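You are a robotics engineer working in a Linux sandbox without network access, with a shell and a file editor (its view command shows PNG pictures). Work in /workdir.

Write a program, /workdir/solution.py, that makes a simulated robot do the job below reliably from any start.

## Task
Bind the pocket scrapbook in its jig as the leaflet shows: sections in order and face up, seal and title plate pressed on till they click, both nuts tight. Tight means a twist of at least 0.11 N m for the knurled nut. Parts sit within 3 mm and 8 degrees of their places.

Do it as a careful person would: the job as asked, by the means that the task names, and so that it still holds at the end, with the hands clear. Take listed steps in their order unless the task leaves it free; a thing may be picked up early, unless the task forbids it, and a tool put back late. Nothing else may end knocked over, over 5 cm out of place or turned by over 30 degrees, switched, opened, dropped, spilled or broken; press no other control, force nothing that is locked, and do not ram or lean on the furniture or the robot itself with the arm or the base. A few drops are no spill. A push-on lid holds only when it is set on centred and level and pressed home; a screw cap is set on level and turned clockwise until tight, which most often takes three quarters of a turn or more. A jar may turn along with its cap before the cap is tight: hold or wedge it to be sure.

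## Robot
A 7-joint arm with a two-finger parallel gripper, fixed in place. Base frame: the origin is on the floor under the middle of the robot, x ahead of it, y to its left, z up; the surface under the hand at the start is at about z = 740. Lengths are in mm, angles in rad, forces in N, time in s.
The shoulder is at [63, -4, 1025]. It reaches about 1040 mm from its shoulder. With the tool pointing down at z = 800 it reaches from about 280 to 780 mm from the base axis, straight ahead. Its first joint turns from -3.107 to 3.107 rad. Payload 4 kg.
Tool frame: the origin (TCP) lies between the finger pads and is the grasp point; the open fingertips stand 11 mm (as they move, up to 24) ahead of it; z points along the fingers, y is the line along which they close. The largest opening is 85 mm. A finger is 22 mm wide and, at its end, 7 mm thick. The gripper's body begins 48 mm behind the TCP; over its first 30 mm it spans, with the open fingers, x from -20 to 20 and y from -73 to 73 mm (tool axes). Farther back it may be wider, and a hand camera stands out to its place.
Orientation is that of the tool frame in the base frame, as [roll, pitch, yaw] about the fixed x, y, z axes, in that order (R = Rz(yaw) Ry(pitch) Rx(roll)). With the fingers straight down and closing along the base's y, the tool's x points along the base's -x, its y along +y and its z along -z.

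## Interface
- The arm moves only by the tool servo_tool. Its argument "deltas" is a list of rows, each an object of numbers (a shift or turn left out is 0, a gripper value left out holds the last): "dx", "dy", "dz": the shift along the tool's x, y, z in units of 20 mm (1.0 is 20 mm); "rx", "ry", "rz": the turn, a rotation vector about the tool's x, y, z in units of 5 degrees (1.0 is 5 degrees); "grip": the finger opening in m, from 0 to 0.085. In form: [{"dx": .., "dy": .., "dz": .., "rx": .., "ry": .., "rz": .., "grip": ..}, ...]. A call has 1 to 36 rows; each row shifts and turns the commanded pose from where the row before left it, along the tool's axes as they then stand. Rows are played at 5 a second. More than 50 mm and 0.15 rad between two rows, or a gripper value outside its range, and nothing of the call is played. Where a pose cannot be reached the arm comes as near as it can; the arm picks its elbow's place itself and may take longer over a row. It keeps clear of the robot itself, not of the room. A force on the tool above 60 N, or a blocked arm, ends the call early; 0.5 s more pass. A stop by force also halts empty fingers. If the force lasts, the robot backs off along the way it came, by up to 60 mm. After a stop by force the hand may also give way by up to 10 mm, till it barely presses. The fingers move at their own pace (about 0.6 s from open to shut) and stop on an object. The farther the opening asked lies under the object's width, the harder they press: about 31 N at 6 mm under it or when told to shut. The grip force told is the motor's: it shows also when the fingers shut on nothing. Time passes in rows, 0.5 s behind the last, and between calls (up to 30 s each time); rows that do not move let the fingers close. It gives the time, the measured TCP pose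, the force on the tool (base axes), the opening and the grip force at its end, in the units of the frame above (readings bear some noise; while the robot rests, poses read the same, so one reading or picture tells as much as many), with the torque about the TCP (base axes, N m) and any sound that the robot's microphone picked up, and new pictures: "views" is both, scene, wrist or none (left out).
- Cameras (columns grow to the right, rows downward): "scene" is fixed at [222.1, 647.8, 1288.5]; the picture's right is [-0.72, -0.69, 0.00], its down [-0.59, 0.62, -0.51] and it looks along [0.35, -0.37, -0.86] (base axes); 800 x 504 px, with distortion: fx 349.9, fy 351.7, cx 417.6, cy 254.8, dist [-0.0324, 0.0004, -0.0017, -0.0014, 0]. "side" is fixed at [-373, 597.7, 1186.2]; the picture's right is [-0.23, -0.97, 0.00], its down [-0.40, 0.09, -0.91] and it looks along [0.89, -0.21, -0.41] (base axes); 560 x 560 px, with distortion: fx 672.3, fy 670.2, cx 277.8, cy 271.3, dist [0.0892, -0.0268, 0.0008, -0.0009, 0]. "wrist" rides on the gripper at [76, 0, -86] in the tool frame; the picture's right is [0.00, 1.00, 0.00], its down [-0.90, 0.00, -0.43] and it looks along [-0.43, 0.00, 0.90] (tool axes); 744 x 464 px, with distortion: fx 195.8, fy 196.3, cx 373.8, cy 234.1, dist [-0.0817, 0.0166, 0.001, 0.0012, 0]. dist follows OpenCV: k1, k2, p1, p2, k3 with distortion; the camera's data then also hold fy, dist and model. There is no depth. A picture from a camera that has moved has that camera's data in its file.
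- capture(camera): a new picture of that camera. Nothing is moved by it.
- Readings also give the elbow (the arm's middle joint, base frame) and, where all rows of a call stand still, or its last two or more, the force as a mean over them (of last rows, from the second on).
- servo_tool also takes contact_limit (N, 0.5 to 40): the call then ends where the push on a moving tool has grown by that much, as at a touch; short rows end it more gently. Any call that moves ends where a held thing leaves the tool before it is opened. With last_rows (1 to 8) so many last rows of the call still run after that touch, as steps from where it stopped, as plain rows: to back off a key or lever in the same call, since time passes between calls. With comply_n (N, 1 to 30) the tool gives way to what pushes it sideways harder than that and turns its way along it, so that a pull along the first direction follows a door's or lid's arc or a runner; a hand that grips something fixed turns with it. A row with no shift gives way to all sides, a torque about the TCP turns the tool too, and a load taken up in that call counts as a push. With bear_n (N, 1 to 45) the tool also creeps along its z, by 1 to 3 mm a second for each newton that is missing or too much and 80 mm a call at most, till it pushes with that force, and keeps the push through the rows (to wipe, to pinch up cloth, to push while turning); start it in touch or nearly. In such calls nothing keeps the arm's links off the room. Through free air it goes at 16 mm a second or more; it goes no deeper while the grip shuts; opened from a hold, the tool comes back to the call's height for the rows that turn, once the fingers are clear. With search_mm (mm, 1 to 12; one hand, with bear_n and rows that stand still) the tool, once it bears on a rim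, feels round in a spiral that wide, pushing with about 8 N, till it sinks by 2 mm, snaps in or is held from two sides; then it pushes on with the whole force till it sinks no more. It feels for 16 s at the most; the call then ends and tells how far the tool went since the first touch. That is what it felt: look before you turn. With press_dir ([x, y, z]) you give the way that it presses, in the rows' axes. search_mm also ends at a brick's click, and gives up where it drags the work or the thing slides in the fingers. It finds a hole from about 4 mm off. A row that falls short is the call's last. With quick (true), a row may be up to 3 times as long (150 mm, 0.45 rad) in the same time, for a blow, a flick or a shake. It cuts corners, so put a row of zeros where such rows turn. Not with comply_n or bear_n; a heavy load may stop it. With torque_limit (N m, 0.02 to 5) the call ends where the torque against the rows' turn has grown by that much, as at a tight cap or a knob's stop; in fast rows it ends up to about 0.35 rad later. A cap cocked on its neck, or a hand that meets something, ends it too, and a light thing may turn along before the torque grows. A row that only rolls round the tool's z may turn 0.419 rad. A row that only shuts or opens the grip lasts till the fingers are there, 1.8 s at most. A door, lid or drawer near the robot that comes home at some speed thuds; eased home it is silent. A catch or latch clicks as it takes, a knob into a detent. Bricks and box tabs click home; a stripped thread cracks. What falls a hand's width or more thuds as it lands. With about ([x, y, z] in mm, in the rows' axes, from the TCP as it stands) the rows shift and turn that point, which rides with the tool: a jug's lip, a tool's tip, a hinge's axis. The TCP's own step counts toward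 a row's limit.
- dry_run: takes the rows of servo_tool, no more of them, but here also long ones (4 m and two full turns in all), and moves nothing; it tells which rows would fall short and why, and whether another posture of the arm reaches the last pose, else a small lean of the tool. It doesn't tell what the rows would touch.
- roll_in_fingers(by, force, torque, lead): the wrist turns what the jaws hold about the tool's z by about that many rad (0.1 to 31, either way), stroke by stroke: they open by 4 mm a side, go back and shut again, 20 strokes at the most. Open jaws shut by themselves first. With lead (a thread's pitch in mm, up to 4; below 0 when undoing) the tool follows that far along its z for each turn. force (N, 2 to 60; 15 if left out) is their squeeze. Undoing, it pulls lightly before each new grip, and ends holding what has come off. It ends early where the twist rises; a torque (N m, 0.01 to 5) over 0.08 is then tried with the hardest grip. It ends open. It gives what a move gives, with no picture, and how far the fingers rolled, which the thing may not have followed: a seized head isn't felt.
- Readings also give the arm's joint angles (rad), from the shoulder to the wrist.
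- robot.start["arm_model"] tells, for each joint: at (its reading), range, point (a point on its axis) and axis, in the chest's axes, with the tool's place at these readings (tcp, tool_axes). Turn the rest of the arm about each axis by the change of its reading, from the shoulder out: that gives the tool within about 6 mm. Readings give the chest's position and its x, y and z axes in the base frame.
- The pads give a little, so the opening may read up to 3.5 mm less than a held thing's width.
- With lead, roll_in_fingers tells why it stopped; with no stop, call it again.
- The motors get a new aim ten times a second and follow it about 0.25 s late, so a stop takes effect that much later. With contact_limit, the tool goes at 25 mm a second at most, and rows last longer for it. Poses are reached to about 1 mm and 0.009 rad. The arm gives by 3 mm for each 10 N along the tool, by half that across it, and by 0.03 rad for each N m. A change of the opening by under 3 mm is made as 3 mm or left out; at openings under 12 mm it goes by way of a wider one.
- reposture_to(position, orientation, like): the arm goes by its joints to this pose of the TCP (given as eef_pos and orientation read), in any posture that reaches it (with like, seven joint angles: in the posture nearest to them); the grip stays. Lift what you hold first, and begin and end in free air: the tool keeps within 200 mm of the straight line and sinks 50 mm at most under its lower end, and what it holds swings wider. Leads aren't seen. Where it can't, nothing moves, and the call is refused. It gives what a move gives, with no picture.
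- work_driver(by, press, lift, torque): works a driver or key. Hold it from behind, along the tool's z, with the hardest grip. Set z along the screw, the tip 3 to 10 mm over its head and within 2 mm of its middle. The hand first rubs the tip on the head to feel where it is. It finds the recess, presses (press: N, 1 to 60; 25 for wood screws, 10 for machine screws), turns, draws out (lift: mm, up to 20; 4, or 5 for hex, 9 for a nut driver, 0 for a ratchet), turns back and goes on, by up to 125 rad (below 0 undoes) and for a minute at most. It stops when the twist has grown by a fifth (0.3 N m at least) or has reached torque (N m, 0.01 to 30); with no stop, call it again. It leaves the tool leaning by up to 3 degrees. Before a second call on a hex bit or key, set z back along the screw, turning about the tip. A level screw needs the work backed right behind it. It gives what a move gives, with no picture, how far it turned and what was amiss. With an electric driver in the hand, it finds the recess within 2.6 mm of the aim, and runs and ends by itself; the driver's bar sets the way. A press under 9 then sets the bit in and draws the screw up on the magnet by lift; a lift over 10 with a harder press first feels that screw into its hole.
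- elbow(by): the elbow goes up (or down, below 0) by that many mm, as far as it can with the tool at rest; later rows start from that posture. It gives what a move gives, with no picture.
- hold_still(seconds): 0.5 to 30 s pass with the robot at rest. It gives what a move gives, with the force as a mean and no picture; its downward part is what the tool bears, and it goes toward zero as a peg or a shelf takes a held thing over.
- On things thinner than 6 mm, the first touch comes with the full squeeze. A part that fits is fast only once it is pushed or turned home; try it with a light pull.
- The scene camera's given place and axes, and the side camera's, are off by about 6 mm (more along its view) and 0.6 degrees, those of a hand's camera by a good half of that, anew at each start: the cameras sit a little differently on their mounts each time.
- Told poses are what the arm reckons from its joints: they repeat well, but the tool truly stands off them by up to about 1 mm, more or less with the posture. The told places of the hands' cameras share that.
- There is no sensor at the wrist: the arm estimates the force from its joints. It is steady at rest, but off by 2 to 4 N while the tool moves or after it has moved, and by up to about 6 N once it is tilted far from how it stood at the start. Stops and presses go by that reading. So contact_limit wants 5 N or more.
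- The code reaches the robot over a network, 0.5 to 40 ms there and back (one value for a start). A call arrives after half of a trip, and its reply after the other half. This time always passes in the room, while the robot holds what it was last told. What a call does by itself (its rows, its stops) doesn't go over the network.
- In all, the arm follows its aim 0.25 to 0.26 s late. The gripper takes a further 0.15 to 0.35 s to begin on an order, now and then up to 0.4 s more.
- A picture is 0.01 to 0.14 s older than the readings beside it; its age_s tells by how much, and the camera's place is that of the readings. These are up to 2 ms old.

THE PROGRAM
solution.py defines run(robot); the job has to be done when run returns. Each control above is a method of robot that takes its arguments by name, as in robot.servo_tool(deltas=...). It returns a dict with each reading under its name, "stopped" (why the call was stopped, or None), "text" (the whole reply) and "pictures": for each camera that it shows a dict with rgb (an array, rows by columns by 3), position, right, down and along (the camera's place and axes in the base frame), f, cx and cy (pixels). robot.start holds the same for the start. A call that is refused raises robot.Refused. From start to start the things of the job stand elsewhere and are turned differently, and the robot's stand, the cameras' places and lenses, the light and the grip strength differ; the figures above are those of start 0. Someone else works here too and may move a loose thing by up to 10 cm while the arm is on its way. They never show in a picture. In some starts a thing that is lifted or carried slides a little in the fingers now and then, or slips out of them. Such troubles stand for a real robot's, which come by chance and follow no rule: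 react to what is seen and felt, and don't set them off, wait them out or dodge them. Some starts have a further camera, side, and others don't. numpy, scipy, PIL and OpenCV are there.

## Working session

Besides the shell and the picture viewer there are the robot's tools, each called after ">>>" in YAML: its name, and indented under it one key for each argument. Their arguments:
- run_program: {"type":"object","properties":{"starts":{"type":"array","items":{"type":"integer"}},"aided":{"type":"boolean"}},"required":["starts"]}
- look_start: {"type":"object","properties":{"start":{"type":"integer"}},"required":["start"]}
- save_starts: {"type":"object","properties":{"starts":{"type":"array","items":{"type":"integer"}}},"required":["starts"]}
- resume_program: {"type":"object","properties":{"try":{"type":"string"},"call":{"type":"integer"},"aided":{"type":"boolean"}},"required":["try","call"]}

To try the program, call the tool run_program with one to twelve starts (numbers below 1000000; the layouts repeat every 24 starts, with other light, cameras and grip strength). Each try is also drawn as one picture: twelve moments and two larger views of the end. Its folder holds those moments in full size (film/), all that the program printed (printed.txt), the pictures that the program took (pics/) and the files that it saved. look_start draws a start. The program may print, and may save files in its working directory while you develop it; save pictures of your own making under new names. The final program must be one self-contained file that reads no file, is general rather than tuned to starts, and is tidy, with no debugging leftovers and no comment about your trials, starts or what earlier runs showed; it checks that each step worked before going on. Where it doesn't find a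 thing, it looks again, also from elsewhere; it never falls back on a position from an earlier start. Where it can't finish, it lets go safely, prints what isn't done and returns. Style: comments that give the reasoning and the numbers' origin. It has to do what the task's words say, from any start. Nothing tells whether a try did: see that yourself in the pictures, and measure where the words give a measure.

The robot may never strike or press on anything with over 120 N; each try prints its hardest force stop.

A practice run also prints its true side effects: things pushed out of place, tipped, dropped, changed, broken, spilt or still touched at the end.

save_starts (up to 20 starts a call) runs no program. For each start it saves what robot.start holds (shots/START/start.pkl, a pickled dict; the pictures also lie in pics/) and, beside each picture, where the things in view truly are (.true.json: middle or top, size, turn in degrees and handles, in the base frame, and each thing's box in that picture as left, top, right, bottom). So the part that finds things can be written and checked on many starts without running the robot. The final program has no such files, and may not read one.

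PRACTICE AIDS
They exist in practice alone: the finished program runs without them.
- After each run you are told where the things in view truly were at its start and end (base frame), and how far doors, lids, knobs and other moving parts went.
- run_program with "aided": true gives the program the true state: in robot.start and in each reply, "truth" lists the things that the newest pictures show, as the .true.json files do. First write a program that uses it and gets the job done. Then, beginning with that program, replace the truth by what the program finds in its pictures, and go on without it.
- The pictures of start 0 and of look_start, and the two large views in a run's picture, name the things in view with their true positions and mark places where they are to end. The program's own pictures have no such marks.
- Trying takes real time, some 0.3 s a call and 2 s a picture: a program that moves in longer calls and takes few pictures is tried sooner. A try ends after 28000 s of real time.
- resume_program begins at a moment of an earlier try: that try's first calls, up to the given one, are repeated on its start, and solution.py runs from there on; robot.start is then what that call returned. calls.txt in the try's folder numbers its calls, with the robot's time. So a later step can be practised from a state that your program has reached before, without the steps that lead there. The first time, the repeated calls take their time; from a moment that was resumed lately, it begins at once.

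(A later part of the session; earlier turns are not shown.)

```bash
cd /workdir; cat dev/log.py; cat dev/drop.py; cat src/00_head*; cat src/20_arm*
```

```text
# ---- dev logging
import json,os,sys,time,traceback
np.set_printoptions(precision=2,suppress=True,linewidth=200)
_n=[0]; _J=[None]; _L=open('log.txt','w')
def log(*a):
    j=_J[0]; print(f"[{j.arm.reply['time_s']:.0f} c{j.arm.calls} v{_n[0]}]" if j else '',*a,file=_L,flush=True)
def save(view,tag,arm=None):
    f=f'v{_n[0]:03d}_{tag}'; _n[0]+=1
    cv2.imwrite(f+'.png',view.rgb[...,::-1].astype(np.uint8),[cv2.IMWRITE_PNG_COMPRESSION,1])
    R=view.told.R
    d=dict(position=view.told.p.tolist(),right=R[:,0].tolist(),down=R[:,1].tolist(),along=R[:,2].tolist(),f=view.focal[0],fy=view.focal[1],cx=view.middle[0],cy=view.middle[1],dist=view.dist.tolist(),opening=view.opening)
    d.update(eef=view.tool.p.tolist(),ori=Rotation.from_matrix(view.tool.R).as_euler('xyz').tolist(),mount=list(map(float,arm.mount)))
    json.dump(d,open(f+'.json','w')); view.name=f; return view
def P(p,ref=None):
    if ref is None and _J[0].book: ref=_J[0].stock.layout if _J[0].stock else _J[0].book.pose
    q=ref.inverse()@p if ref else p
    return f"({q.p[0]:.1f},{q.p[1]:.1f},{p.p[2]:.1f} y{math.degrees(q.yaw):.1f} t{math.degrees(q.tilt):.1f})"
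def hook(cls,name,after=None,before=None):
    old=getattr(cls,name) if cls else globals()[name]
    def new(*a,**k):
        if before: before(*a,**k)
        r=old(*a,**k)
        if after: after(r,*a,**k)
        return r
    if cls: setattr(cls,name,new)
    else: globals()[name]=new
Arm.calls=-1
def _read(r,self,reply):
    self.calls+=1
    if self.stopped and 'as much as was asked' not in self.stopped: log('STOP',self.stopped[:110],P(self.pose),reply['force'],self.opening)
    if 'heard' in reply.get('text',''): log('HEARD',[l for l in reply['text'].splitlines() if 'heard' in l],reply['force'])
hook(Arm,'read',_read)
def _look(r,self):
    self.calls+=1; f=sys._getframe(2)
    while f.f_code.co_name in('look_from','look_closely','new'): f=f.f_back
    save(r,f.f_code.co_name,self)
hook(Arm,'look',_look)
def _init(r,self,robot): _J[0]=self
hook(Job,'__init__',_init)
hook(Job,'calibrate',lambda r,self,*a:log('cal',r,self.book.pose.p,round(math.degrees(self.book.pose.yaw),2),self.arm.mount*[1,1,1,57.3,57.3,57.3]))
CAP=[70]; _n0=[0]
class TooLong(Exception): pass
def _at(self,step,*a): _n0[0]=_n[0]; log('==',step.__name__,*[getattr(x,'name',x) for x in a],f'cpu {time.process_time():.0f}')
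hook(Job,'attempt',before=_at)
def _cap(self):
    if _n[0]-_n0[0]>CAP[0]: _n0[0]=_n[0]; raise TooLong()
hook(Arm,'look',before=_cap)
def _ci(r,self,part):
    t,g=r; log(' grasp',part.name,P(t.pose),'side',round(math.degrees(g.side)),'lean',np.degrees(stance(g.tool)[1][:2]).round(),'roll',round(math.degrees(stance(g.over(t.pose))[0])),'cover',round(g.cover,1),'open',g.opening,'at',g.over(Pose((0,0,0)))((0,0,fingertip(g.width)))[:2].round(),'doubt',round(t.doubt(part),1))
hook(Job,'close_in',_ci)
_D=open('data.jsonl','w')
def rec(kind,view,part,pose,**k):
    print(json.dumps(dict(kind=kind,view=view.name,part=part.name,p=pose.p.tolist(),R=pose.R.tolist(),table=_J[0].stock.table.tolist(),**k)),file=_D,flush=True)
def _me(r,part,views,guess):
    log('  locate q',round(r.quality,2),P(r.pose),'from',P(guess))
    for v in views: rec('measure',v,part,r.pose,q=r.quality)
hook(Part,'locate',_me)
def _note(r,self,view,part,centre,half,rests):
    for t in r: rec('note',view,part,t.pose,q=t.quality)
    if part not in BOARDS or self.last_seen: log('  note',part.name,[(P(t.pose),round(float(t.quality),2)) for t in r])
hook(Stock,'note',_note)
def _sb(r,self):
    for b in BOARDS:
        t=self.stock.named(b).get(b)
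        log('  ',b.name,*((P(t.pose),'q',round(t.quality,2),'doubt',round(t.doubt(b),1),'next',round(min(t.doubt(o) for o in BOARDS if o is not b),1),'rival',round(min(o.doubt(b) for o in self.stock.boards if o is not t),1)) if t else ('NONE',)))
    nm=self.stock.named(BOARDS[0]).values(); log('   tracks',len(self.stock.boards),'bare',len(self.stock.bare),'false',[(P(t.pose),round(float(t.quality),2),round(min(t.doubt(b) for b in BOARDS))) for t in self.stock.boards if t not in nm])
hook(Job,'survey_boards',_sb)
hook(Stock,'unclear',lambda r,self:r and log('  unclear',[P(t.pose) for t in r]))
_F=[]
hook(Part,'in_jaws',lambda r,part,view,pose,side:_F.__setitem__(slice(None),[view,r]))
hook(Part,'fit',lambda r,part,views,guess,sigma,*a:(sigma is JUST_GRIPPED or sigma is UNMOVED) and _S.__setitem__(0,r))
_S=[None]
def _ch(r,self,view,first=False):
    d=self.grasp.tool@self.held; e=self.grasp.tool@self.seen
    log('  hold' if not r else '  hold MOVED',d.p,np.degrees(turn_vector(d.R)),*(('seen',e.p) if self.grasp.part.small else ()),'sup',round(_S[0].support,2),round(_F[1].support,2),'op',self.arm.opening)
    rec('held',_F[0],self.grasp.part,self.arm.pose@self.seen,q=_S[0].quality)
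hook(Job,'check_hold',_ch)
hook(Book,'search',lambda r,self,views:log('  search',P(r.pose),round(r.support,2),round(r.shown,2)))
def _bf(r,self,views,guess):
    d=guess.inverse()@r.pose; log('  bookfit'+' WEAK'*(not self.bears_out(r)),len(views),d.p[:2],round(math.degrees(d.yaw),1),'sup',round(r.support,2),'shown',round(r.shown,2))
hook(Book,'fit',_bf)
def _ob(r,part,views,seat):
    d=seat.inverse()@r.pose; log('  on_book',d.p,np.degrees(turn_vector(d.R)),'sup',round(r.support,2),'q',round(r.quality,2))
hook(Part,'on_book',_ob)
def _feel(r,self,goal,**k):
    if r or sys._getframe(2).f_code.co_name not in('reach_down','recover'): log('  feel',sys._getframe(2).f_code.co_name,r,'above goal',round(self.pose.p[2]-goal.p[2],1),'side',(self.pose.p-goal.p)[:2],'F',self.reply['force'])
hook(Arm,'feel',_feel)
hook(Arm,'bear',lambda r,self,force,**k:log('  bear',force,P(self.pose),self.reply['force'],self.clicked,*([self.reply['text'].splitlines()[:3]] if k else [])))
hook(Arm,'roll',lambda r,self,**k:log('  roll',P(self.pose),self.reply['ft_torque'],[l for l in self.reply['text'].splitlines() if any(w in l for w in('rolled','stroke','stopped'))]))
hook(Job,'set_aside',lambda r,self:log(' SET ASIDE at',P(self.track.pose)))
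hook(Job,'drag',before=lambda self,part,track:log(' DRAG',part.name,P(track.pose)))
hook(Job,'stand_up',before=lambda self:log(' STAND UP'))
hook(Arm,'wipe',lambda r,self,way,force:log('  wiped',way,P(self.pose),self.reply['force']))
hook(Arm,'grip',lambda r,self,opening:sys._getframe(2).f_code.co_name=='take' and log('  grip',round(opening),self.opening,self.reply['force']))
hook(Job,'refind_book',before=lambda *a:log(' REFIND BOOK'))
hook(Job,'touch',lambda r,self,point:log(' TOUCH',round(r,1)))
hook(Job,'reach_down',lambda r,self,track,grasp:(not r or grasp.part.small or grasp.cover<6) and log('  reach_down',r,P(track.pose),'over goal',round(track.pose.local(self.arm.pose.p)[2]-grasp.tool.p[2],1)))
hook(Job,'offer',lambda r,self,part,height,nudge=(0,0,0):(any(nudge) or part.small) and log('  offer',nudge,P(self.arm.pose),'goal',P(r)))
hook(Job,'recover',before=lambda self:log(' recover',type(sys.exc_info()[1]).__name__,P(self.arm.pose),self.arm.opening))
hook(Arm,'straighten',lambda r,self:log('  straighten swivel',round(self.swivel(),2)))
hook(Job,'nut_is_on',lambda r,self:r and log('  NUT IS ON'))
hook(Arm,'raise_elbow',before=lambda self:abs(self.swivel())>.35 and log('  elbow',round(self.swivel(),2)))
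_oi=Setback.__init__
def _si(self,m): log('SETBACK',m); _oi(self,m)
Setback.__init__=_si
_run=run
def run(robot):
    for name in ('servo_tool','roll_in_fingers','capture'):
        def wrapped(_f=getattr(robot,name),**k):
            try: return _f(**k)
            except robot.Refused as e: log('REFUSED',e); raise
        try: setattr(robot,name,wrapped)
        except Exception: pass
    try: _run(robot)
    except Exception: log(traceback.format_exc()); raise
    log('END',f'cpu {time.process_time():.0f}')


# ---- dev harness: drops parts on purpose, logs the truth, and goes on after a failed step
DROP=0.6
_rng=[None]; _budget=[None]; _dropped=set(); _T=open('truth.jsonl','w'); _want=[None]
def _took(r,self,part):
    key=(part,len(self.book.nuts))
    _budget[0]=int(_rng[0].integers(2,75)) if key not in _dropped and _rng[0].random()<DROP and part is not TIPPED_NUT else None
    _dropped.add(key)
hook(Job,'take',_took)
hook(Job,'let_go',before=lambda self:_budget.__setitem__(0,None))
_TN={'seal':'bee seal medallion','brass strip':'brass spine strip'}
def run(robot):
    _rng[0]=np.random.default_rng(int(abs(robot.start['pictures']['scene']['position'][0])*1000))
    servo,capture=robot.servo_tool,robot.capture
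    def dropping(deltas,**k):
        j=_J[0]
        if _budget[0] is None or not j.grasp: return servo(deltas=deltas,**k)
        if _budget[0]>=len(deltas) or 'bear_n' in k:
            _budget[0]=max(_budget[0]-len(deltas),0); return servo(deltas=deltas,**k)
        n,_budget[0]=_budget[0],None
        rows=[dict(r) for r in deltas[:n+3]]; rows[n]['grip']=min(j.grasp.width+9,85)/1000
        servo(deltas=rows,**k); servo(deltas=[{},{}]); j.arm.calls+=2
        r=dict(servo(deltas=[{}])); r['stopped']='the held thing left the tool (injected)'; _want[0]=[j.grasp.part,1]
        log('DROPPED',j.grasp.part.name,'book top',round(j.book.top),'in',[f.name for f in traceback.extract_stack() if f.name in('carry','settle','feel','put_down','approach','offer')])
        return r
    def looking(**k):
        r=capture(**k); T=r.get('truth')
        if T:
            print(json.dumps(dict(view=_n[0],truth=T)),file=_T,flush=True)
            if _want[0] and _want[0][1]:
                for t in (T.values() if isinstance(T,dict) else T):
                    if t['name']==_TN.get(_want[0][0].name,_want[0][0].name):
                        _want[0][1]=0; log('  TRUTH',P(Pose.level(t['centre'],math.radians(t['yaw']))),'tilt',t['tilt'],t['foot_top_z'])
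        return r
    robot.servo_tool,robot.capture=dropping,looking
    job=Job(robot); failed=[]
    steps=[(job.find_jig,),(job.lay_back_cover,),(job.survey_boards,),*((job.thread,b) for b in BOARDS),(job.press_on,PLATE),(job.press_on,SEAL),(job.thread,STRIP),(job.screw_on_nut,),(job.screw_on_nut,)]
    for k,step in enumerate(steps):
        try: trouble=job.attempt(*step)
        except Exception: log(traceback.format_exc()); trouble='exception'; job.recover()
        if trouble:
            log('FAILED',trouble); failed.append(getattr(step[-1],'name',step[0].__name__)); job.failed.clear(); job.withdraw()
            if k<3: break
    job.withdraw(); log('END',f'cpu {time.process_time():.0f}'); print('failed:',failed)
"""Binds the pocket scrapbook."""
import contextlib
import copy
import functools
import itertools
import math

import cv2
import numpy as np
from scipy.optimize import linear_sum_assignment, linprog
from scipy.spatial.transform import Rotation




# ---------------------------------------------------------------- the arm

ROW_MM, ROW_RAD = 20.0, math.radians(5)  # servo_tool's units
MOST_ROWS = 36
SHOULDER = np.array([60.0, 0.0, 1025.0])
WRIST_TO_TCP = 309.5  # from the arm's model, as is the 735 mm of upper arm and forearm together
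CAMERA_ON_HAND = np.array([76.0, 0.0, -86.0])
REACH = 720.0  # shoulder to wrist, with the elbow still a little bent
MOST_WRIST_ROLL = math.radians(150)  # the last joint ends at 175 degrees
TOUCH = 6.0  # N; the force reading errs by up to 4 N while the arm moves


class Setback(Exception):
    """A step went wrong in a way that another try may mend."""


class Missing(Setback):
    """A part is nowhere to be seen."""


def downward(angle):
    """Tool axes with the fingers straight down and the camera's side (tool x) at this angle."""
    return np.c_[heading(angle), np.cross(-UP, heading(angle)), -UP]


def stance(pose):
    """A tool pose's roll against the direction away from the shoulder, and its lean in its own axes."""
    axis = np.cross(-UP, pose.R[:, 2])
    lean = unit(axis) * math.atan2(np.linalg.norm(axis), -pose.R[2, 2])
    upright = turn(-lean) @ pose.R
    return wrap(bearing(upright[:, 0]) - bearing(pose.p - SHOULDER)), lean @ upright


def in_reach(tool):
    wrist = tool((0, 0, -WRIST_TO_TCP))
    return (np.linalg.norm(wrist - SHOULDER) <= REACH and level_gap(wrist, SHOULDER) > 230
            and abs(stance(tool)[0]) < MOST_WRIST_ROLL - 0.3 * tool.tilt)


def drawn_in(tool):
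    """The same pose, shifted level toward the shoulder as far as it takes to reach it."""
    wrist = tool((0, 0, -WRIST_TO_TCP)) - SHOULDER
    excess = math.hypot(*wrist[:2]) - math.sqrt((REACH + 5) ** 2 - wrist[2] ** 2)
    return tool.shifted(-max(excess, 0.0) * unit(at_height(wrist, 0)))


def between(a, b, step):
    """Poses along the straight line from a to b. The hand rolls the way round that the last joint allows."""
    (roll_a, lean_a), (roll_b, lean_b) = stance(a), stance(b)
    first = roll_a + bearing(a.p - SHOULDER)
    roll = roll_b - roll_a + wrap(bearing(b.p - SHOULDER) - bearing(a.p - SHOULDER))
    swing = abs(roll) + np.linalg.norm(lean_b - lean_a)
    count = max(1, math.ceil(max(np.linalg.norm(b.p - a.p) / step, swing / 0.13)))  # a row turns 0.15 rad at most
    return [Pose(a.p + s * (b.p - a.p), downward(first + s * roll) @ turn(lean_a + s * (lean_b - lean_a)))
            for s in np.arange(1, count + 1) / count]


class Arm:
    """The controls in terms of poses. aim is the commanded pose, from which the next rows count."""

    def __init__(self, robot):
        self.robot = robot
        self.mount = np.zeros(6)
        self.clicked = False
        self.read(robot.start)
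        self.aim = self.pose

    def read(self, reply):
        self.reply = reply
        self.pose = Pose(reply["eef_pos"], Rotation.from_euler("xyz", reply["orientation"]).as_matrix())
        self.opening, self.stopped = reply["opening"], reply.get("stopped") or ""
        self.strained = "out of reach" in reply.get("text", "")
        sounds = "".join(line for line in reply.get("text", "").splitlines() if line.startswith("heard"))
        self.clicked |= "snap" in sounds or "click" in sounds

    def rows(self, poses):
        rows = []
        for before, after in zip([self.aim] + poses, poses):
            step = np.r_[before.local(after.p) / ROW_MM, turn_vector(before.R.T @ after.R) / ROW_RAD]
            rows.append(dict(zip(("dx", "dy", "dz", "rx", "ry", "rz"), map(float, step))))
        return rows

    def play(self, poses, grip=None, **options):
        """Runs one row a pose. True if it ended at a touch that it was told to feel for."""
        far = not options and max(np.linalg.norm(pose.p - self.aim.p) for pose in poses) > 60
        count = 6 if far and max(pose.tilt for pose in poses) > 0.15 else MOST_ROWS
        for first in range(0, len(poses), count):
            if far:
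                self.raise_elbow()
            part = poses[first:first + count]
            rows = self.rows(part)
            if grip is not None:
                rows[0]["grip"] = float(np.clip(grip, 0, 85)) / 1000
            self.read(self.robot.servo_tool(deltas=rows, **options))
            self.aim = self.commanded([self.aim] + part, options)
            if self.stopped and options and "left the tool" not in self.stopped:
                return True
            if self.stopped or (self.strained and not alike(self.pose, part[-1], 5, 0.05)):
                raise Setback(self.stopped or "the arm can't get there")
        return False

    def swivel(self):
        """The angle by which the elbow stands aside from its highest place."""
        axis = unit(self.pose((0, 0, -WRIST_TO_TCP)) - SHOULDER)
        aside, elbow = unit(np.cross(UP, axis)), self.reply["elbow"] - SHOULDER
        return math.atan2(elbow @ aside, elbow @ np.cross(axis, aside))

    def raise_elbow(self):
        """The elbow drifts aside when the hand leans at long reach, and then the wrist's joints run out."""
        for _ in range(4):
            if abs(self.swivel()) > 0.35:  # what MOST_WRIST_ROLL leaves to spare
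                self.read(self.robot.elbow(by=100))

    def straighten(self):
        """Goes into the plain posture, high over the table with the elbow up and the wrist unrolled."""
        away = bearing(self.pose.p - SHOULDER)
        place = SHOULDER + min(level_gap(self.pose.p, SHOULDER), 500) * heading(away) - 40 * UP
        with contextlib.suppress(self.robot.Refused):
            self.read(self.robot.reposture_to(position=place.tolist(), orientation=[math.pi, 0.0, away],
                                              like=[away, 0.3, 0.0, 1.5, 0.0, 1.3, 0.0]))
            self.aim = self.pose

    def commanded(self, poses, options):
        """Where the robot counts on from after a call along these poses."""
        if "row's line" in self.stopped:
            path = [pose for a, b in zip(poses, poses[1:]) for pose in between(a, b, 0.2)]
            return min(path, key=lambda pose: np.linalg.norm(pose.p - self.pose.p))
        last = poses[-1]
        if self.stopped or "bear_n" in options or np.linalg.norm(last.p - self.pose.p) > 5:
            return self.pose
        # The readings scatter about the commanded pose; leaning toward them keeps small errors from adding up.
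        return last.nudged(0.4 * np.r_[self.pose.p - last.p, turn_vector(self.pose.R @ last.R.T)])

    def move(self, *goals, step=35.0, **options):
        """Goes through the goals, step mm a row, and rests for a row so that a picture shows the last pose."""
        poses = [self.aim]
        for goal in goals:
            poses += map(drawn_in, between(poses[-1], goal, step))
        return self.play(poses[1:] + poses[-1:], **options)

    def feel(self, goal, step=3.0):
        """Goes slowly toward the goal; True if something was met on the way."""
        return self.move(goal, step=step, contact_limit=TOUCH)

    def rise(self, by, step=20.0):
        self.move(self.aim.shifted(by * UP), step=step)

    def settle(self, goal, within=0.4):
        """The joints stick and come to rest up to 1 mm off, elsewhere after each new approach of 3 mm or more."""
        for _ in range(6):
            self.move(goal.shifted(3 * UP), goal)
            twist = abs(turn_vector(self.pose.R @ goal.R.T)[2])
            if level_gap(self.pose.p, goal.p) + 20 * twist < within:
                break

    def grip(self, opening):
        self.play([self.aim], grip=opening)

    def bear(self, force, **options):
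        self.play([self.aim] * 4, bear_n=force, **options)

    def wipe(self, way, force):
        """Slides the fingertips this way over what they touch, pressing down on it."""
        self.play(between(self.aim, self.aim.shifted(way), 4.0), bear_n=force, press_dir=list(-self.aim.R[2]))

    def roll(self, **options):
        self.read(self.robot.roll_in_fingers(**options))
        self.aim = self.pose

    def look(self):
        picture = self.robot.capture(camera="wrist")["pictures"]["wrist"]
        return View(picture, self.mount, self.pose, self.opening)
```

```bash
cd /workdir; sed -n 274,416p src/60_job.py; cat src/40_book.py
```

```text
        fit = moved if moved.support > steady.support + 0.15 else steady
        if fit.support < 0.4:
            raise Setback(f"the {part.name} sits askew in the fingers")
        if first or fit is moved:
            seen = arm.pose.inverse() @ fit.pose
            # The camera sees a held part from the side. A small one was better seen from above, before the grip.
            if fit is moved or not part.small:
                self.held = seen @ self.seen.inverse() @ self.held
            self.seen = seen
        return not alike(fit.pose, before, 1.5, 0.03)

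    def tool_for(self, pose):
        return pose @ self.held.inverse()

    def let_go(self):
        opening, self.grasp = self.grasp.opening, None
        self.arm.grip(opening)

    def spare_places(self):
        """Level poses for the held part with nothing near them: on the racks first, and the nearest first."""
        part, stock = self.grasp.part, self.stock
        rest = RAILS if part.half[1] > 40 else RACK_FLOOR  # the rails lie 36 mm either side of a board's middle
        racks = [slot.at_height(rest + part.thick) for slot in stock.slots]
        table = [Pose.level(at_height(point, TABLE + part.thick), stock.layout.yaw) for point in stock.bare]
        taken = [track.pose.p for _, track in stock.lying()]
        for poses in (racks, table):
            for pose in sorted(poses, key=lambda pose: level_gap(pose.p, self.arm.pose.p)):
                if (all(level_gap(pose.p, point) > 75 for point in taken)
                        and not self.book.height_at(pose(part.underside()), 20).any()):
                    yield pose

    def put_down(self, pose):
        arm, tool = self.arm, self.tool_for(pose)
        self.carry(tool.at_height(max(self.lowest(tool), tool.p[2] + 5)))
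        arm.feel(tool.shifted(-4 * UP), step=4)
        self.let_go()
        arm.rise(30)

    def set_aside(self):
        """Sets the held part down, best where an upright hand can take it to the book."""
        part, stock = self.grasp.part, self.stock
        spins = (0.0, math.pi) if len(part.spins) <= 2 else part.spins[::3]
        poses = (pose.spun(spin) for pose in self.spare_places() for spin in spins)
        poses = list(itertools.islice((pose for pose in poses if in_reach(self.tool_for(pose))
                                       and in_reach(self.tool_for(pose).shifted(30 * UP))), 150))
        # It may come to lie a little farther off than meant.
        farther = [pose.shifted(8 * unit(at_height(pose.p - SHOULDER, 0))) for pose in poses]
        handy = (pose for pose, far in zip(poses, farther) if choose_grasp(part, far, stock, Relief(stock, far.p), most=25))
        pose = next(handy, poses[0] if poses else self.track.pose)
        self.put_down(pose)
        stock.put(part, self.track, pose)

    def fits_book(self):
        """Finds the turn of the held part's seat that the wrist can reach. False if the grip doesn't allow any."""
        part, seat = self.grasp.part, self.book.seat(self.grasp.part)
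        spun = self.grasp.spin_for(seat)
        if spun is None:
            return False
        self.spin, tool = spun.yaw - seat.yaw, self.tool_for(spun)
        tips = spun.local(tool((0, 0, fingertip(part.width))))[2] + part.thick
        leans = np.degrees(np.abs(stance(tool)[1][:2]))
        return all(leans < (part.most_roll + 3, part.most_pitch + 4)) and (tips > -2 or not part.small)

    def fetch(self, part):
        """Gets the part into an upright hand, if need be by setting it down and taking it again."""
        for _ in range(4):
            if not self.grasp:
                self.take(part)
            if self.grasp.part is not part:
                self.stand_up()
            elif self.fits_book():
                return
            else:
                self.set_aside()
        raise Setback(f"found no grip on the {part.name} that fits into the book")

    def stand_up(self):
        """Sets a nut that lies on its side back on a face. From a lean of 33 degrees on it falls that way."""
        for place, flip in itertools.product(self.spare_places(), TIPPED_NUT.spins):
            leaning = Pose(place.p - 6 * UP, turn(UP * bearing(place.p - SHOULDER)) @ turn((0, -1.05, 0))).spun(flip)
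            pose = leaning @ Pose(TIPPED_NUT.thick / 2 * UP)
            tool = self.tool_for(pose)
            if tool.R[2, 0] > 0 and in_reach(tool) and in_reach(tool.shifted(30 * UP)):  # the camera on top
                self.put_down(pose)
                self.stock.last_seen = place
                return
        raise Setback("found no place to stand the nut up")

    def drag_ends(self, part, pose, relief):
        """The poses to which the part can slide without pushing anything, first those where it can be taken."""
        stock, ends, others = self.stock, [], []
        here = stock.layout.local(pose.p)[1]
        for eighth in range(8):
            way = heading(pose.yaw + eighth * math.pi / 4)
            if any(alike(pose, start, 10, 0.2) and way @ unit(tried) > 0.9 for start, tried in self.dragged):
                continue
            for end in list(relief.slide(part, pose, way))[4::5]:
                if min(here - 15, -110) < stock.layout.local(end.p)[1] < max(here + 15, 130):  # well on the table
                    ends.append((level_gap(end.p, pose.p) + 30 * (eighth % 4 > 0) + 400 * end.tilt, end))
        for _, end in sorted(ends, key=lambda pair: pair[0]):
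            if choose_grasp(part, end, stock, relief, most=90):
                yield end
            else:
                others.append(end)
        yield from sorted(others, key=lambda end: 400 * end.tilt + level_gap(end.p, SHOULDER) / 4)

    def drag(self, part, track):
        """Draws a part that no grasp gets at to where one does, by fingertips pressed on its face."""
        arm, stock, pose = self.arm, self.stock, track.pose
        opening, relief = 20 if min(part.half) > 20 else 0, Relief(stock, pose.p, track)
        on_book = part.small and self.book.height_at(pose.p)  # the light book would slide along
        for end in () if on_book else self.drag_ends(part, pose, relief):
            way = at_height(end.p - pose.p, 0)
            # Pressed near its high edge, a leaning part would take along what it leans on.
            spots = [-unit(pose.R[2] * (1, 1, 0))] * (pose.tilt > 0.04) + [np.zeros(3), unit(way) @ pose.R]
            for spot, degrees in itertools.product(spots, (0,) if part.small else range(0, 51, 10)):
                point = pose(0.6 * spot * (*part.half, 0))
                R = downward(bearing(pose.p - SHOULDER)) @ turn((0, math.radians(degrees), 0))
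                start = Pose(point - R @ (-FINGER_HALF * (degrees > 0), 0, fingertip(opening)), R)
                tools = [start.shifted(by) for by in (10 * UP, 50 * UP, 10 * UP + way / 2, 10 * UP + way)]
                if (all(map(in_reach, [start] + tools)) and crowding(tools, opening, point, stock) < 20
                        and relief.depth(np.vstack([tool(hand_points(opening)) for tool in tools])) < 0):
                    self.dragged.append((pose, way))
                    self.travel(tools[1], grip=opening)
                    if arm.feel(start.shifted(-12 * UP), step=4):
                        arm.wipe(way, 6.0)
                    arm.rise(30)
                    stock.forget(part, track)
                    stock.last_seen, self.searched = end, []
                    return
        track.strikes += 1
        track.failed.clear()

    # ------------------------------------------------------------ keeping track of the book

    def placing_poses(self, part):
        """Poses over the book with the hand turned as it is when it sets this part."""
        book = self.book.pose
        return [Pose(at_height(book.p, OVER_POSTS + 20), book.R @ downward(side)) for side in part.sides]

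    def view_book(self, part):
        """Looks at the book from two sides. With the hand turned as it is for the part, the arm's errors cancel."""
        arm, poses = self.arm, self.placing_poses(part)


# ---------------------------------------------------------------- the book in its jig

class Book:
    """pose is the middle of the back cover's underside; it has 0.6 mm of play in the jig."""

    def __init__(self, pose):
        self.pose = pose
        self.layers = []  # what lies on the posts, from the back cover up
        self.emblems = []
        self.nuts = []  # the posts that have one

    @property
    def top(self):
        return sum(part.thick for part in self.layers)

    def stand_at(self, pose):
        self.pose = Pose.level(at_height(pose.p, JIG_TOP), pose.yaw)

    def seat(self, part):
        """Where the part goes next."""
        place = POSTS[len(self.nuts), :2] if part is NUT else part.place
        return self.pose @ Pose((*place, self.top + part.thick))

    def height_at(self, points, margin=0.0):
        """The top of the jig or the book, widened by margin, under each point; 0 beside them."""
        x, y, _ = np.moveaxis(self.pose.local(points), -1, 0)
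        wide, long = np.abs(x) - margin, np.abs(y) - margin
        tops = [JIG_TOP * ((wide < 50) & (long < 75)),
                (JIG_TOP + BRACKET_HEIGHT) * ((wide < 37) & (long < 63) & (np.abs(y) + margin > 36))]
        if self.layers:
            boards = sum(part.thick for part in self.layers if part is not STRIP)
            tops.append((JIG_TOP + boards) * ((wide < 28) & (long < 54)))
            tops += [(JIG_TOP + boards + part.thick) * (np.abs(x - part.place[0]) < part.half[0] + margin)
                     * (np.abs(y - part.place[1]) < part.half[1] + margin)
                     for part in self.emblems + [STRIP] * (STRIP in self.layers)]
            tops += [(JIG_TOP + POST_HEIGHT) * (np.hypot(x - px, y - py) < margin + (8 if k < len(self.nuts) else 2.5))
                     for k, (px, py, _) in enumerate(POSTS)]
        return np.max(tops, 0)

    def shape(self, eye):
        """The posts count most; what lies on them, and the jig, may be half a millimetre off."""
        jig = jig_shape(eye)
        if not self.layers:
            return jig
        middles = jig.points.mean(1)
        sight = (eye - middles) / (eye[2] - middles[:, 2:])
        passing = middles + sight * (np.linspace(6, max(self.top, 6), 8)[:, None, None] - middles[:, 2:])
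        hidden = ((np.abs(passing[..., 0]) < 29) & (np.abs(passing[..., 1]) < 55)).any(0)
        outlines = [jig.only(~hidden).moved(0, 0.15), posts_shape(eye, self.top + 1, POST_HEIGHT - 5)]
        for layer in range(len(self.layers) - 1 - (self.layers[-1] is STRIP), len(self.layers)):
            part = self.layers[layer]
            origin = np.array([*part.place, sum(p.thick for p in self.layers[:layer + 1])])
            rim = part.board(eye - origin) if part is BACK else rectangle(part.half).upper_rim(eye - origin)
            outlines.append(rim.moved(origin, 0.4))
        return joined(outlines)

    def fit(self, views, guess):
        return Fit(views, self.shape, guess, (3, 3, 0.7, 0.001, 0.001, 0.05))

    def bears_out(self, fit):
        """Whether a fit shows the book about where it was. Stray edges give a support of 0.35 at the most."""
        return fit.support > 0.5 and alike(fit.pose, self.pose, 3.5, 0.04)

    def search(self, views):
        """The best fit within 200 mm of where it stood."""
        outlines = [(JIG_PLATE + JIG_BRACKETS if self.top < 15 else JIG_PLATE, 1.0)]
        outlines += [(rectangle(BACK.half), self.top)] * bool(self.layers)
        guesses, yaws = [self.pose], self.pose.yaw + half_turn(3) - math.pi / 2
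        for view, (outline, height) in itertools.product(views, outlines):
            plan = Plan(view, at_height(self.pose.p, JIG_TOP + height), 270, 1.3)
            guesses += [pose.at_height(JIG_TOP) for pose in plan.matches(outline, yaws, 0.2, 25, 4)]
        fits = [Fit(views, self.shape, guess, (5, 5, 0.7, 0.001, 0.001, 0.1), (8, 5, 3, 2, 1.5)) for guess in guesses]
        return max(fits, key=lambda fit: fit.support * min(fit.shown, 0.7))

    def on_posts(self, part, pose):
        """Whether the posts go through the holes of a board at this pose."""
        seat, own = self.seat(part), POSTS - (*part.place, 0)
        return all(level_gap(hole, post) < 3 for hole, post in zip(part.nearest(pose, seat)(own), seat(own)))

    def explains(self, part, pose, eye):
        """Whether what looks like a loose part at this pose, seen from eye, is rather the jig or the book."""
        under = pose(part.underside())
        if (self.height_at(under, -4) - under[:, 2]).max() > 6:
            return True
        if pose.p[2] < min(self.height_at(pose.p, -3), JIG_TOP + self.top) - 2:
            return True
        top = JIG_TOP + self.top
        if part in (NUT, TIPPED_NUT):
            sight = [self.pose.local(pose.along_sight(eye, z).p) for z in np.linspace(top, JIG_TOP + POST_HEIGHT, 4)]
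            return any(level_gap(point, post) < 9 for point in sight for post in POSTS)
        return part in BOARDS and level_gap(pose.along_sight(eye, top).p, self.pose.p) < 8 and pose.p[2] < top + 2.5
```

```bash
cd /workdir; cat src/30_parts.py
```

```text
# ---------------------------------------------------------------- the parts
# Sizes are measured on the kit. Each part's frame lies in the middle of its top face: x runs across the book,
# away from the spine, and y along the spine, toward the book's head.

TABLE, RACK_FLOOR, TRAY, RAILS, JIG_TOP = 740.0, 743.0, 746.0, 751.0, 758.0
POSTS = np.array([(-19.0, 35.0, 0.0), (-19.0, -35.0, 0.0)])
POST_HEIGHT = 63.0  # over the back cover's underside; the last 4 mm are a cone
BRACKET_HEIGHT = 4.8

JIG_PLATE = rectangle((50, 75), z=-0.8, piece=15)  # its rounded edge shows a little under the top
BRACKET = ((28.6, 54.7), (14.7, 54.7), (14.7, 62.7), (36.6, 62.7), (36.6, 36.7), (28.6, 36.7))
JIG_BRACKETS = joined(polygon([(sx * x, sy * y) for x, y in BRACKET], z=BRACKET_HEIGHT, sign=1)
                      for sx in (-1, 1) for sy in (-1, 1))

# Spreads for a fit (x, y, z in mm; roll, pitch, yaw in rad).
LYING = (4, 4, 4, 0.03, 0.03, 0.1)  # from one picture, which tells little of a tilt
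ASKEW = (4, 4, 8, 0.12, 0.12, 0.1)
FLAT = (2, 2, 0.3, 0.002, 0.002, 0.1)  # on a surface of known height
JUST_GRIPPED = (1, 1, 0.5, 0.015, 0.015, 0.03)
UNMOVED = (0.4, 0.4, 0.3, 0.003, 0.003, 0.005)
NEARBY = (3, 2, 1.5)  # pixels; a search so short doesn't stray onto the edges of things beneath


def jig_shape(eye):
    return JIG_BRACKETS.silhouette(eye, BRACKET_HEIGHT) + JIG_PLATE.upper_rim(eye)


def posts_shape(eye, low, high):
    return joined(rod(eye, post, low, high, 2.4, piece=5) for post in POSTS)


def holes(x):
    return joined(circle((x, y, 0), 2.9, 4, weight=1.5) for y in POSTS[:, 1])


def either_way(*values):
    return (0, *(sign * value for value in values for sign in (1, -1)))


def best(fits):
    return max(fits, key=lambda fit: fit.quality)


def hole_contrast(view, pose, x, y):
    """A hole's colour against the face round it, as a logarithm."""
    hole, face = (view.colours(pose, circle((x, y, 0), radius, 2)) for radius in (1.0, 5.3))
    return np.log(hole.mean(0) / np.median(face, 0))


class Part:
    """A kind of loose part: how it is seen and how it is held."""

    name = ""
    half, thick = (0.0, 0.0), 0.0
    place = (0.0, 0.0)  # in the book's frame
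    flat = None  # its outline from above
    step = 1.3  # mm a pixel when a picture is searched for it; about what the hand camera gives from 250 mm
    yaws = half_turn(3)  # 1.5 degrees off moves a board's corner by one such pixel
    flips = (0.0,)  # turns that the flat outline doesn't tell apart but the full shape does
    twins = (0.0,)  # turns that no picture tells apart
    spins = (0.0,)  # turns that make no difference to the part at all
    least = 0.5  # the quality from which a fit is believed
    upset = ()  # what it looks like when it has fallen the wrong way up
    tipping_rolls = (0.2, 0.4, 0.6, 0.9)  # rad; a fit finds its way from half the step between them
    rests = ((RAILS, 2.0), (RACK_FLOOR, 1.5), (TABLE, 2.0))  # usual heights, and from how near each is taken as true
    sides = (math.pi / 2, -math.pi / 2)  # where the hand camera may point, in the part's frame
    grip_at = (0.0, 0.0)
    width = 0.0  # between the jaws
    slack = 7.0  # between each open jaw and the part
    tips = -4.5  # the fingertips' height over the part's underside, where there is room for that
    stands = 0.0  # what stands up from its top face
    shifts = (0.0,)  # of the grip along the jaws
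    rolls = (0.0,)  # degrees by which the jaws may stand askew to the part's sides
    most_level_roll = 4.0  # for a part that lies level; one finger then stands 4 mm lower on a board than the other
    most_pitch, most_roll = 6.0, 2.0  # degrees that the hand may lean when it sets the part in the book
    most_shift = 12.0  # the gripper's links are 40 mm wide, and have to go between the posts

    @property
    def small(self):
        """One picture tells neither the distance nor the tilt of a small part."""
        return max(self.half) < 20

    def shape(self, eye):
        return self.flat.upper_rim(eye)

    def shapes(self):
        return [self.shape]

    def tint(self, view):
        return view

    def likeness(self, view, pose):
        """From 0 to 1: whether the colours at this pose are the part's. Edges alone fit many things."""
        return 1.0

    def fit(self, views, guess, sigma, reaches=(5, 3, 2, 1.5)):
        tinted = [self.tint(view) for view in views]
        fit = max((Fit(tinted, shape, guess, sigma, reaches) for shape in self.shapes()), key=lambda fit: fit.support)
        outlined = fit.support * min(1.0, fit.shown / 0.8)
        fit.quality = outlined * max(self.likeness(view, fit.pose) for view in views)
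        fit.edges_alone = outlined - 0.2
        return fit

    def match(self, views, guess):
        return best(self.fit(views, guess.spun(flip), FLAT if self.small else LYING) for flip in self.flips)

    def hinged(self, pose):
        """Poses that keep one edge where pose has it, and swing the opposite one up or down."""
        for axis, angles in ((0, self.tipping_rolls), (1, (0.15, 0.3, 0.45))):
            for way, angle in itertools.product((-1, 1), either_way(*angles)[1:]):
                hinge = Pose(way * self.half[axis] * heading(axis * math.pi / 2))
                yield pose @ hinge @ Pose(0 * UP, turn(angle * heading((1 - axis) * math.pi / 2))) @ hinge.inverse()

    def aslant(self, views, pose):
        """The best fit of a part that leans on something, from a level pose that has caught some of its edges."""
        return best(self.fit(views, guess.spun(flip), ASKEW) for guess in self.hinged(pose) for flip in self.flips)

    def distinct(self, fits, eye):
        """The best fit in each direction from the eye, best first."""
        kept = []
        for fit in sorted(fits, key=lambda fit: -fit.quality):
            if all(level_gap(fit.pose.along_sight(eye, k.pose.p[2]).p, k.pose.p) > min(self.half) for k in kept):
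                kept.append(fit)
        return kept

    def sightings(self, view, centre, half, rests, known, fallen):
        """Fits of this part in a square of the picture. rests are heights it may lie on, known are earlier poses."""
        fits = [self.fit([view], pose, FLAT if self.small else LYING) for pose in known]
        for fit in fits:  # glare or shade may hide the colours by which it was known before
            fit.quality = max(fit.quality, fit.edges_alone)
        for rest in rests:
            plan = Plan(self.tint(view), at_height(centre, rest + self.thick), half, self.step)
            guesses = plan.matches(self.flat, self.yaws, 0.3, min(self.half))
            fits += [self.match([view], guess) for guess in guesses]
        if fallen and not self.small:
            doubtful = [fit for fit in self.distinct(fits, view.camera.p) if fit.quality < 0.75]
            nearest = sorted(doubtful, key=lambda fit: level_gap(fit.pose.p, centre) / 300 - fit.quality)
            fits += [self.aslant([view], fit.pose) for fit in nearest[:4]]
        return [fit for fit in fits if fit.quality > self.least + 0.25 * fit.pose.tilt]  # a free tilt fits more things

    def nearest(self, pose, other):
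        """Of the poses that look the same as pose, the one turned most like other."""
        return min((pose.spun(turned) for turned in self.twins), key=lambda p: abs(wrap(p.yaw - other.yaw)))

    def centred(self, view, pose):
        return pose

    def resting(self, pose):
        """The height of its top, if it lies about flat on one of its usual rests."""
        flat = pose.tilt < (0.1 if self.small else 0.04)
        tops = [rest + self.thick for rest, within in self.rests if flat and abs(pose.p[2] - self.thick - rest) < within]
        return tops[0] if tops else None

    def locate(self, views, guess):
        """The full pose from two pictures, the first from about straight above."""
        tilts = [0.12 if reach > 20 else 0.03 for reach in self.half[::-1]]  # a short side shows no tilt
        sigma, eye = (4, 4, 4, *tilts, 0.1), views[0].camera.p
        if self.small:
            above = self.centred(views[0], self.fit(views[:1], guess, FLAT).pose)
            heights = np.arange(max(above.p[2] - 14, TABLE + self.thick), above.p[2] + 15)
            z = max(heights, key=lambda z: self.fit(views[1:], above.along_sight(eye, z), UNMOVED, (1.5,)).quality)
            fit = self.fit(views, above.along_sight(eye, z), sigma, (2, 1.5))
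            z = self.resting(fit.pose) or max(fit.pose.p[2], TABLE + self.thick)
            fit.pose = Pose.level(above.along_sight(eye, z).p, fit.pose.yaw)
            return fit
        guesses = [guess.along_sight(eye, guess.p[2] + rise) for rise in (-3, 0, 3)]
        fit = best([self.fit(views, guess, sigma, (7, 5, 3, 2, 1.5))] + [self.fit(views, g, sigma, NEARBY) for g in guesses])
        if fit.quality < 0.6:
            fit = best([fit, self.aslant(views, guess)])
        if self.resting(fit.pose):
            flat = fit.pose.along_sight(eye, self.resting(fit.pose))
            fit = self.fit(views, Pose.level(flat.p, flat.yaw), FLAT, NEARBY)
        return fit

    def firmest(self, views, pose, shifts, sigma):
        return max((self.fit(views, pose @ shift, sigma, NEARBY) for shift in shifts), key=lambda fit: fit.support)

    def in_jaws(self, view, pose, side):
        """The fit of a part that was held at pose, but may have slid in the jaws or turned between them."""
        along, across = heading(side), heading(side + math.pi / 2)
        shifts = [Pose(mm * UP) for mm in (0, -3, -6, 3)]
        if self.small:
            return self.firmest([view], pose, shifts, (0.3, 0.3, 1.5, 0.005, 0.005, 0.02))
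        shifts += [Pose(mm * along) for mm in (-4, 4)] + [Pose(0 * UP, turn(a * across)) for a in (-0.14, -0.07, 0.07, 0.14)]
        return self.firmest([view], pose, shifts, np.r_[1 + 2 * np.abs(along[:2]), 1, 0.05 - 0.035 * np.abs(along[:2]), 0.03])

    def on_book(self, views, seat):
        """The fit of a board at its seat or stuck above it; if it isn't there, that of the board beneath."""
        rises = (0, -self.thick, *range(4, round(JIG_TOP + POST_HEIGHT - seat.p[2]) + 6, 4))
        return self.firmest(views, seat, [Pose(rise * UP) for rise in rises], (1, 1, 1.5, 0.04, 0.06, 0.02))

    def corners(self):
        x, y = self.half
        return box_corners((-x, x), (-y, y), (0, -self.thick))

    def underside(self, inset=0.0):
        xs, ys = (np.linspace(inset - reach, reach - inset, math.ceil(reach / 2) + 1) for reach in self.half)
        return box_corners(xs, ys, (-self.thick,))


class Section(Part):
    half, thick, width = (27.0, 53.0), 4.4, 54.0
    flat = rectangle(half)
    flips = (0.0, math.pi)
    shifts = either_way(12, 24, 35, 45)
    rolls = either_way(2, 4, 8, 13, 19)

    def __init__(self, name):
        self.name = name

    def shape(self, eye):
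        return self.flat.upper_rim(eye) + holes(POSTS[0, 0])

    def likeness(self, view, pose):
        """A busy print can pass for holes, so the margin between the holes must also be plain."""
        rgb, seen, _ = view.plan(pose @ Pose((POSTS[0, 0], 0, 0)), (5, 26), 1.0)
        grey = np.log(np.maximum(rgb.mean(-1), 0) + 40)
        busy = np.abs(cv2.GaussianBlur(grey, (0, 0), 0.8) - cv2.GaussianBlur(grey, (0, 0), 3))
        pierced = max(np.abs(hole_contrast(view, pose, x, y)).max() for x, y, _ in POSTS)
        return ramp(busy[seen].mean() if seen.any() else 0.05, 0.2, 0.0) * ramp(pierced, -0.15, 0.25)


class FrontCover(Section):
    half, thick, width = (28.0, 54.0), 3.0, 56.0
    flat = rectangle(half)


class BackCover(Part):
    """It is taken by both posts: they stand clear of whatever the cover lies on or against."""

    name = "back cover"
    half, thick = (28.0, 54.0), 3.0
    paper = rectangle((24, 50), sign=-1)  # pale, inside a dark border
    border = rectangle((27.9, 53.8), sign=1, weight=0.5)
    flat = paper + border
    flips = (0.0, math.pi)
    sides = (0.0, math.pi)
    grip_at, width, slack, tips = (POSTS[0, 0], 0.0), 74.8, 5.1, 28.0
    stands = POST_HEIGHT - thick
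    rolls = either_way(2)
    most_pitch = 30.0  # the posts keep the fingers well clear of the jig

    def board(self, eye):
        return self.paper + self.border.silhouette(eye, self.thick)

    def shape(self, eye):
        return self.board(eye) + posts_shape(eye, 2, 55)

    def likeness(self, view, pose):
        border, paper = (view.colours(pose, rectangle(half)).mean(-1) for half in ((26, 52), (20, 46)))
        return ramp(np.percentile(border, 70) / np.median(paper), 0.8, 0.6)

    def match(self, views, guess):
        # A tilt swings the posts far out of place, so the board alone gives it first.
        guess = Fit(views, self.board, guess, ASKEW, (7, 5, 3, 2)).pose
        return best(self.fit(views, guess.spun(flip), LYING, (8, 5, 3, 2, 1.5)) for flip in self.flips)


class Strip(Part):
    name, place = "brass strip", (POSTS[0, 0], 0.0)
    half, thick, width, slack, tips = (8.0, 51.0), 3.0, 16.0, 4.5, -3.0
    flat = rectangle(half) + holes(0)
    twins = spins = (0.0, math.pi)
    tipping_rolls = ()
    shifts = either_way(12, 24, 40)
    rolls = either_way(4, 8, 12, 20, 30)
    most_level_roll, most_pitch, most_roll = 12.0, 10.0, 4.0  # it is narrow, so both fingers still reach it

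    def shape(self, eye):
        return rectangle(self.half).upper_rim(eye) + holes(0)

    def likeness(self, view, pose):
        face = view.colours(pose, rectangle((4, 27)))
        brassy = ramp(np.percentile(face[:, 2] / face[:, 0], 30), 1.2, 0.6)
        return brassy * ramp(max(hole_contrast(view, pose, 0, y).mean() for y in POSTS[:, 1]), 0.0, -0.5)


class Emblem(Part):
    """What is pressed into a frame on the front cover. The jaws close along the spine, clear of the posts."""

    step = 0.9
    rests = ((RAILS, 6.0), (RACK_FLOOR, 1.5), (TABLE, 2.0))  # their stands are as high as the rails
    sides = (0.0, math.pi)
    slack = 5.0
    tips = 0.5  # the fingers land on the frame, which stands 1.5 mm proud, when the emblem has just entered it
    most_pitch = 0.0


class Plate(Emblem):
    name, place = "title plate", (9.5, 24.0)
    half, thick, width = (15.0, 9.0), 5.0, 18.0
    label = rectangle((12.8, 6.9), sign=-1, piece=4, trim=1)
    flat = label
    yaws = half_turn(6)
    twins = (0.0, math.pi)

    def shape(self, eye):
        return self.label + rectangle(self.half, piece=5, weight=0.3).upper_rim(eye)

    def shapes(self):
        """In full glare the label and the rim burn out into one white patch."""
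        return [self.shape, lambda eye: rectangle(self.half, piece=4, trim=1, sign=-1)]

    def centred(self, view, pose):
        """Glare on the rim passes for an end of the label, so the ends of the lettering decide."""
        grey = np.log(np.maximum(view.plan(pose, (18, 5), 0.25)[0].mean(-1), 0) + 10)
        across, along = np.abs(np.arange(-5, 5.1, 0.25)), np.abs(np.arange(-13, 13.1, 0.25))
        ink = np.abs(grey[across > 3.7].mean(0) - grey[across <= 2].mean(0))
        scores = np.correlate(np.minimum(ink, np.median(ink[32:-32])), np.select([along > 11.1, along > 8], [-1.6, 1.0]))
        return pose @ Pose(((scores.argmax() - len(scores) // 2) * 0.25 - 0.3, 0, 0))  # it stands 0.3 mm to the right

    def likeness(self, view, pose):
        """A white label with dark lettering, in a brass rim that has much less blue in it."""
        paper, rim = (view.colours(pose, rectangle(half)) for half in ((11, 5), (14.2, 8.2)))
        lettering = view.colours(pose, line((-9, 0, 0), (9, 0, 0), UP, piece=4))
        whiter = np.median(paper[:, 2] / paper[:, 0]) - np.percentile(rim[:, 2] / rim[:, 0], 70)
        burnt_out = ramp(np.percentile(rim[:, 1], 60), 220, 250)
        return max(ramp(whiter, 0.0, 0.1), burnt_out) * ramp(lettering.mean() / np.median(paper.mean(-1)), 1.05, 0.9)


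class Seal(Emblem):
    name, place = "seal", (9.5, -24.0)
    half, thick, width = (14.0, 14.0), 7.0, 28.0
    # The wax's radius every 15 degrees, with the bee upright. Its lobes tell how the seal is turned.
    radii = (12.7, 12.1, 11.7, 11.6, 11.5, 11.6, 11.5, 11.7, 12.4, 12.7, 12.0, 11.3,
             11.2, 12.9, 12.7, 11.6, 11.5, 11.8, 11.9, 11.8, 11.5, 11.4, 11.8, 12.5)
    wax = polygon([r * heading(k * math.pi / 12) for k, r in enumerate(radii)], trim=0, sign=1)
    flat = circle((0, 0, 0), 11.9)
    yaws = (0.0,)

    def shape(self, eye):
        return self.wax.silhouette(eye, 4.0)

    def match(self, views, guess):
        return best(self.fit(views, guess.spun(angle), FLAT, NEARBY) for angle in 2 * half_turn(15))

    def nearest(self, pose, other):
        """The lobes are too faint to be told apart; they only refine a turn that is known to 15 degrees."""
        return Pose(pose.p, other.R)

    def likeness(self, view, pose):
        red, green, _ = view.colours(pose, circle((0, 0, 0), 9, 4)).T
        return ramp(np.percentile((red - green) / (red + 30), 20), 0.15, 0.35)

    def tint(self, view):
        """Red shows dark and all else pale, which hides the brass rim and the shadows beside the wax."""
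        green_share = (view.rgb[..., 1:2] + 2) / (view.rgb[..., :1] + 2)
        return view.recoloured(np.repeat(20 + 400 * np.clip(green_share - 0.35, 0, 0.45), 3, -1))


class Nut(Part):
    name = "nut"
    half, thick, width = (8.0, 8.0), 10.5, 16.0
    bore = circle((0, 0, 0), 2.6, 4, sign=1, weight=1.5)
    flat = circle((0, 0, 0), 8) + bore
    step = 0.9
    yaws = (0.0,)
    sides = spins = np.radians(np.arange(0, 360, 15))
    tips = 1.5
    most_pitch = 0.0

    def shape(self, eye):
        return circle((0, 0, 0), 8, 10).upper_rim(eye) + self.bore

    def likeness(self, view, pose):
        """A smooth face round a dark bore, and another colour beyond it on most sides."""
        face, beyond = (np.log(view.colours(pose, circle((0, 0, 0), radius, 4))) for radius in (5.3, 10.5))
        rough = np.abs(face - (np.roll(face, 1, 0) + np.roll(face, -1, 0)) / 2).mean()  # a gleam changes smoothly
        apart = np.percentile(np.abs(beyond - np.median(face, 0)).max(-1), 30)
        return ramp(hole_contrast(view, pose, 0, 0).mean(), -0.1, -0.4) * ramp(rough, 0.14, 0.07) * ramp(apart, 0, 0.15)


class TippedNut(Part):
    """A nut that has fallen on its side; x runs along its bore."""

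    name = "tipped nut"
    half, thick, width = (5.25, 8.0), 15.4, 16.0
    flat = rectangle(half, piece=4, trim=1)
    step = 0.9
    yaws = half_turn(10)
    twins = spins = sides = (0.0, math.pi)
    tips = 2.0

    def shape(self, eye):
        middle, bore = -self.thick / 2 * UP, heading(0) * self.half[0]
        sight = unit((eye - middle) * (0, 1, 1))
        across = np.cross(heading(0), sight)
        outlines = [line(middle + 8 * out - 0.8 * bore, middle + 8 * out + 0.8 * bore, out, 4) for out in (across, -across)]
        for end in (bore, -bore):  # of the end that faces the eye, the lower half makes the outline
            rim = [middle + end + 8 * (math.cos(a) * across + math.sin(a) * sight * np.sign((end - eye) @ end))
                   for a in np.linspace(0.4, math.pi - 0.4, 4)]
            outlines += [line(a, b, unit(end)) for a, b in zip(rim, rim[1:])]
        return joined(outlines)

    def likeness(self, view, pose):
        """Brass has much less blue in it than the wood or the table round it."""
        side, beyond = (view.colours(pose, rectangle(half, z=z, trim=0)) for half, z in (((3, 5), -2), ((11, 13), -8)))
        blue, round_about = np.percentile(side[:, 2] / side[:, 0], 40), np.percentile(beyond[:, 2] / beyond[:, 0], 25)
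        return ramp(blue / round_about, 0.95, 0.7) * ramp(np.median(side[:, 1] / side[:, 0]), 0.4, 0.55)


BACK, STRIP, PLATE, SEAL, NUT, TIPPED_NUT = BackCover(), Strip(), Plate(), Seal(), Nut(), TippedNut()
NUT.upset = (TIPPED_NUT,)
# In the leaflet's order.
BOARDS = [Section(name + " section") for name in (
    "road map", "marbled", "ledger", "bus ticket", "postage", "music", "blue patterned", "moth", "dictionary",
    "shell")] + [FrontCover("front cover")]
```

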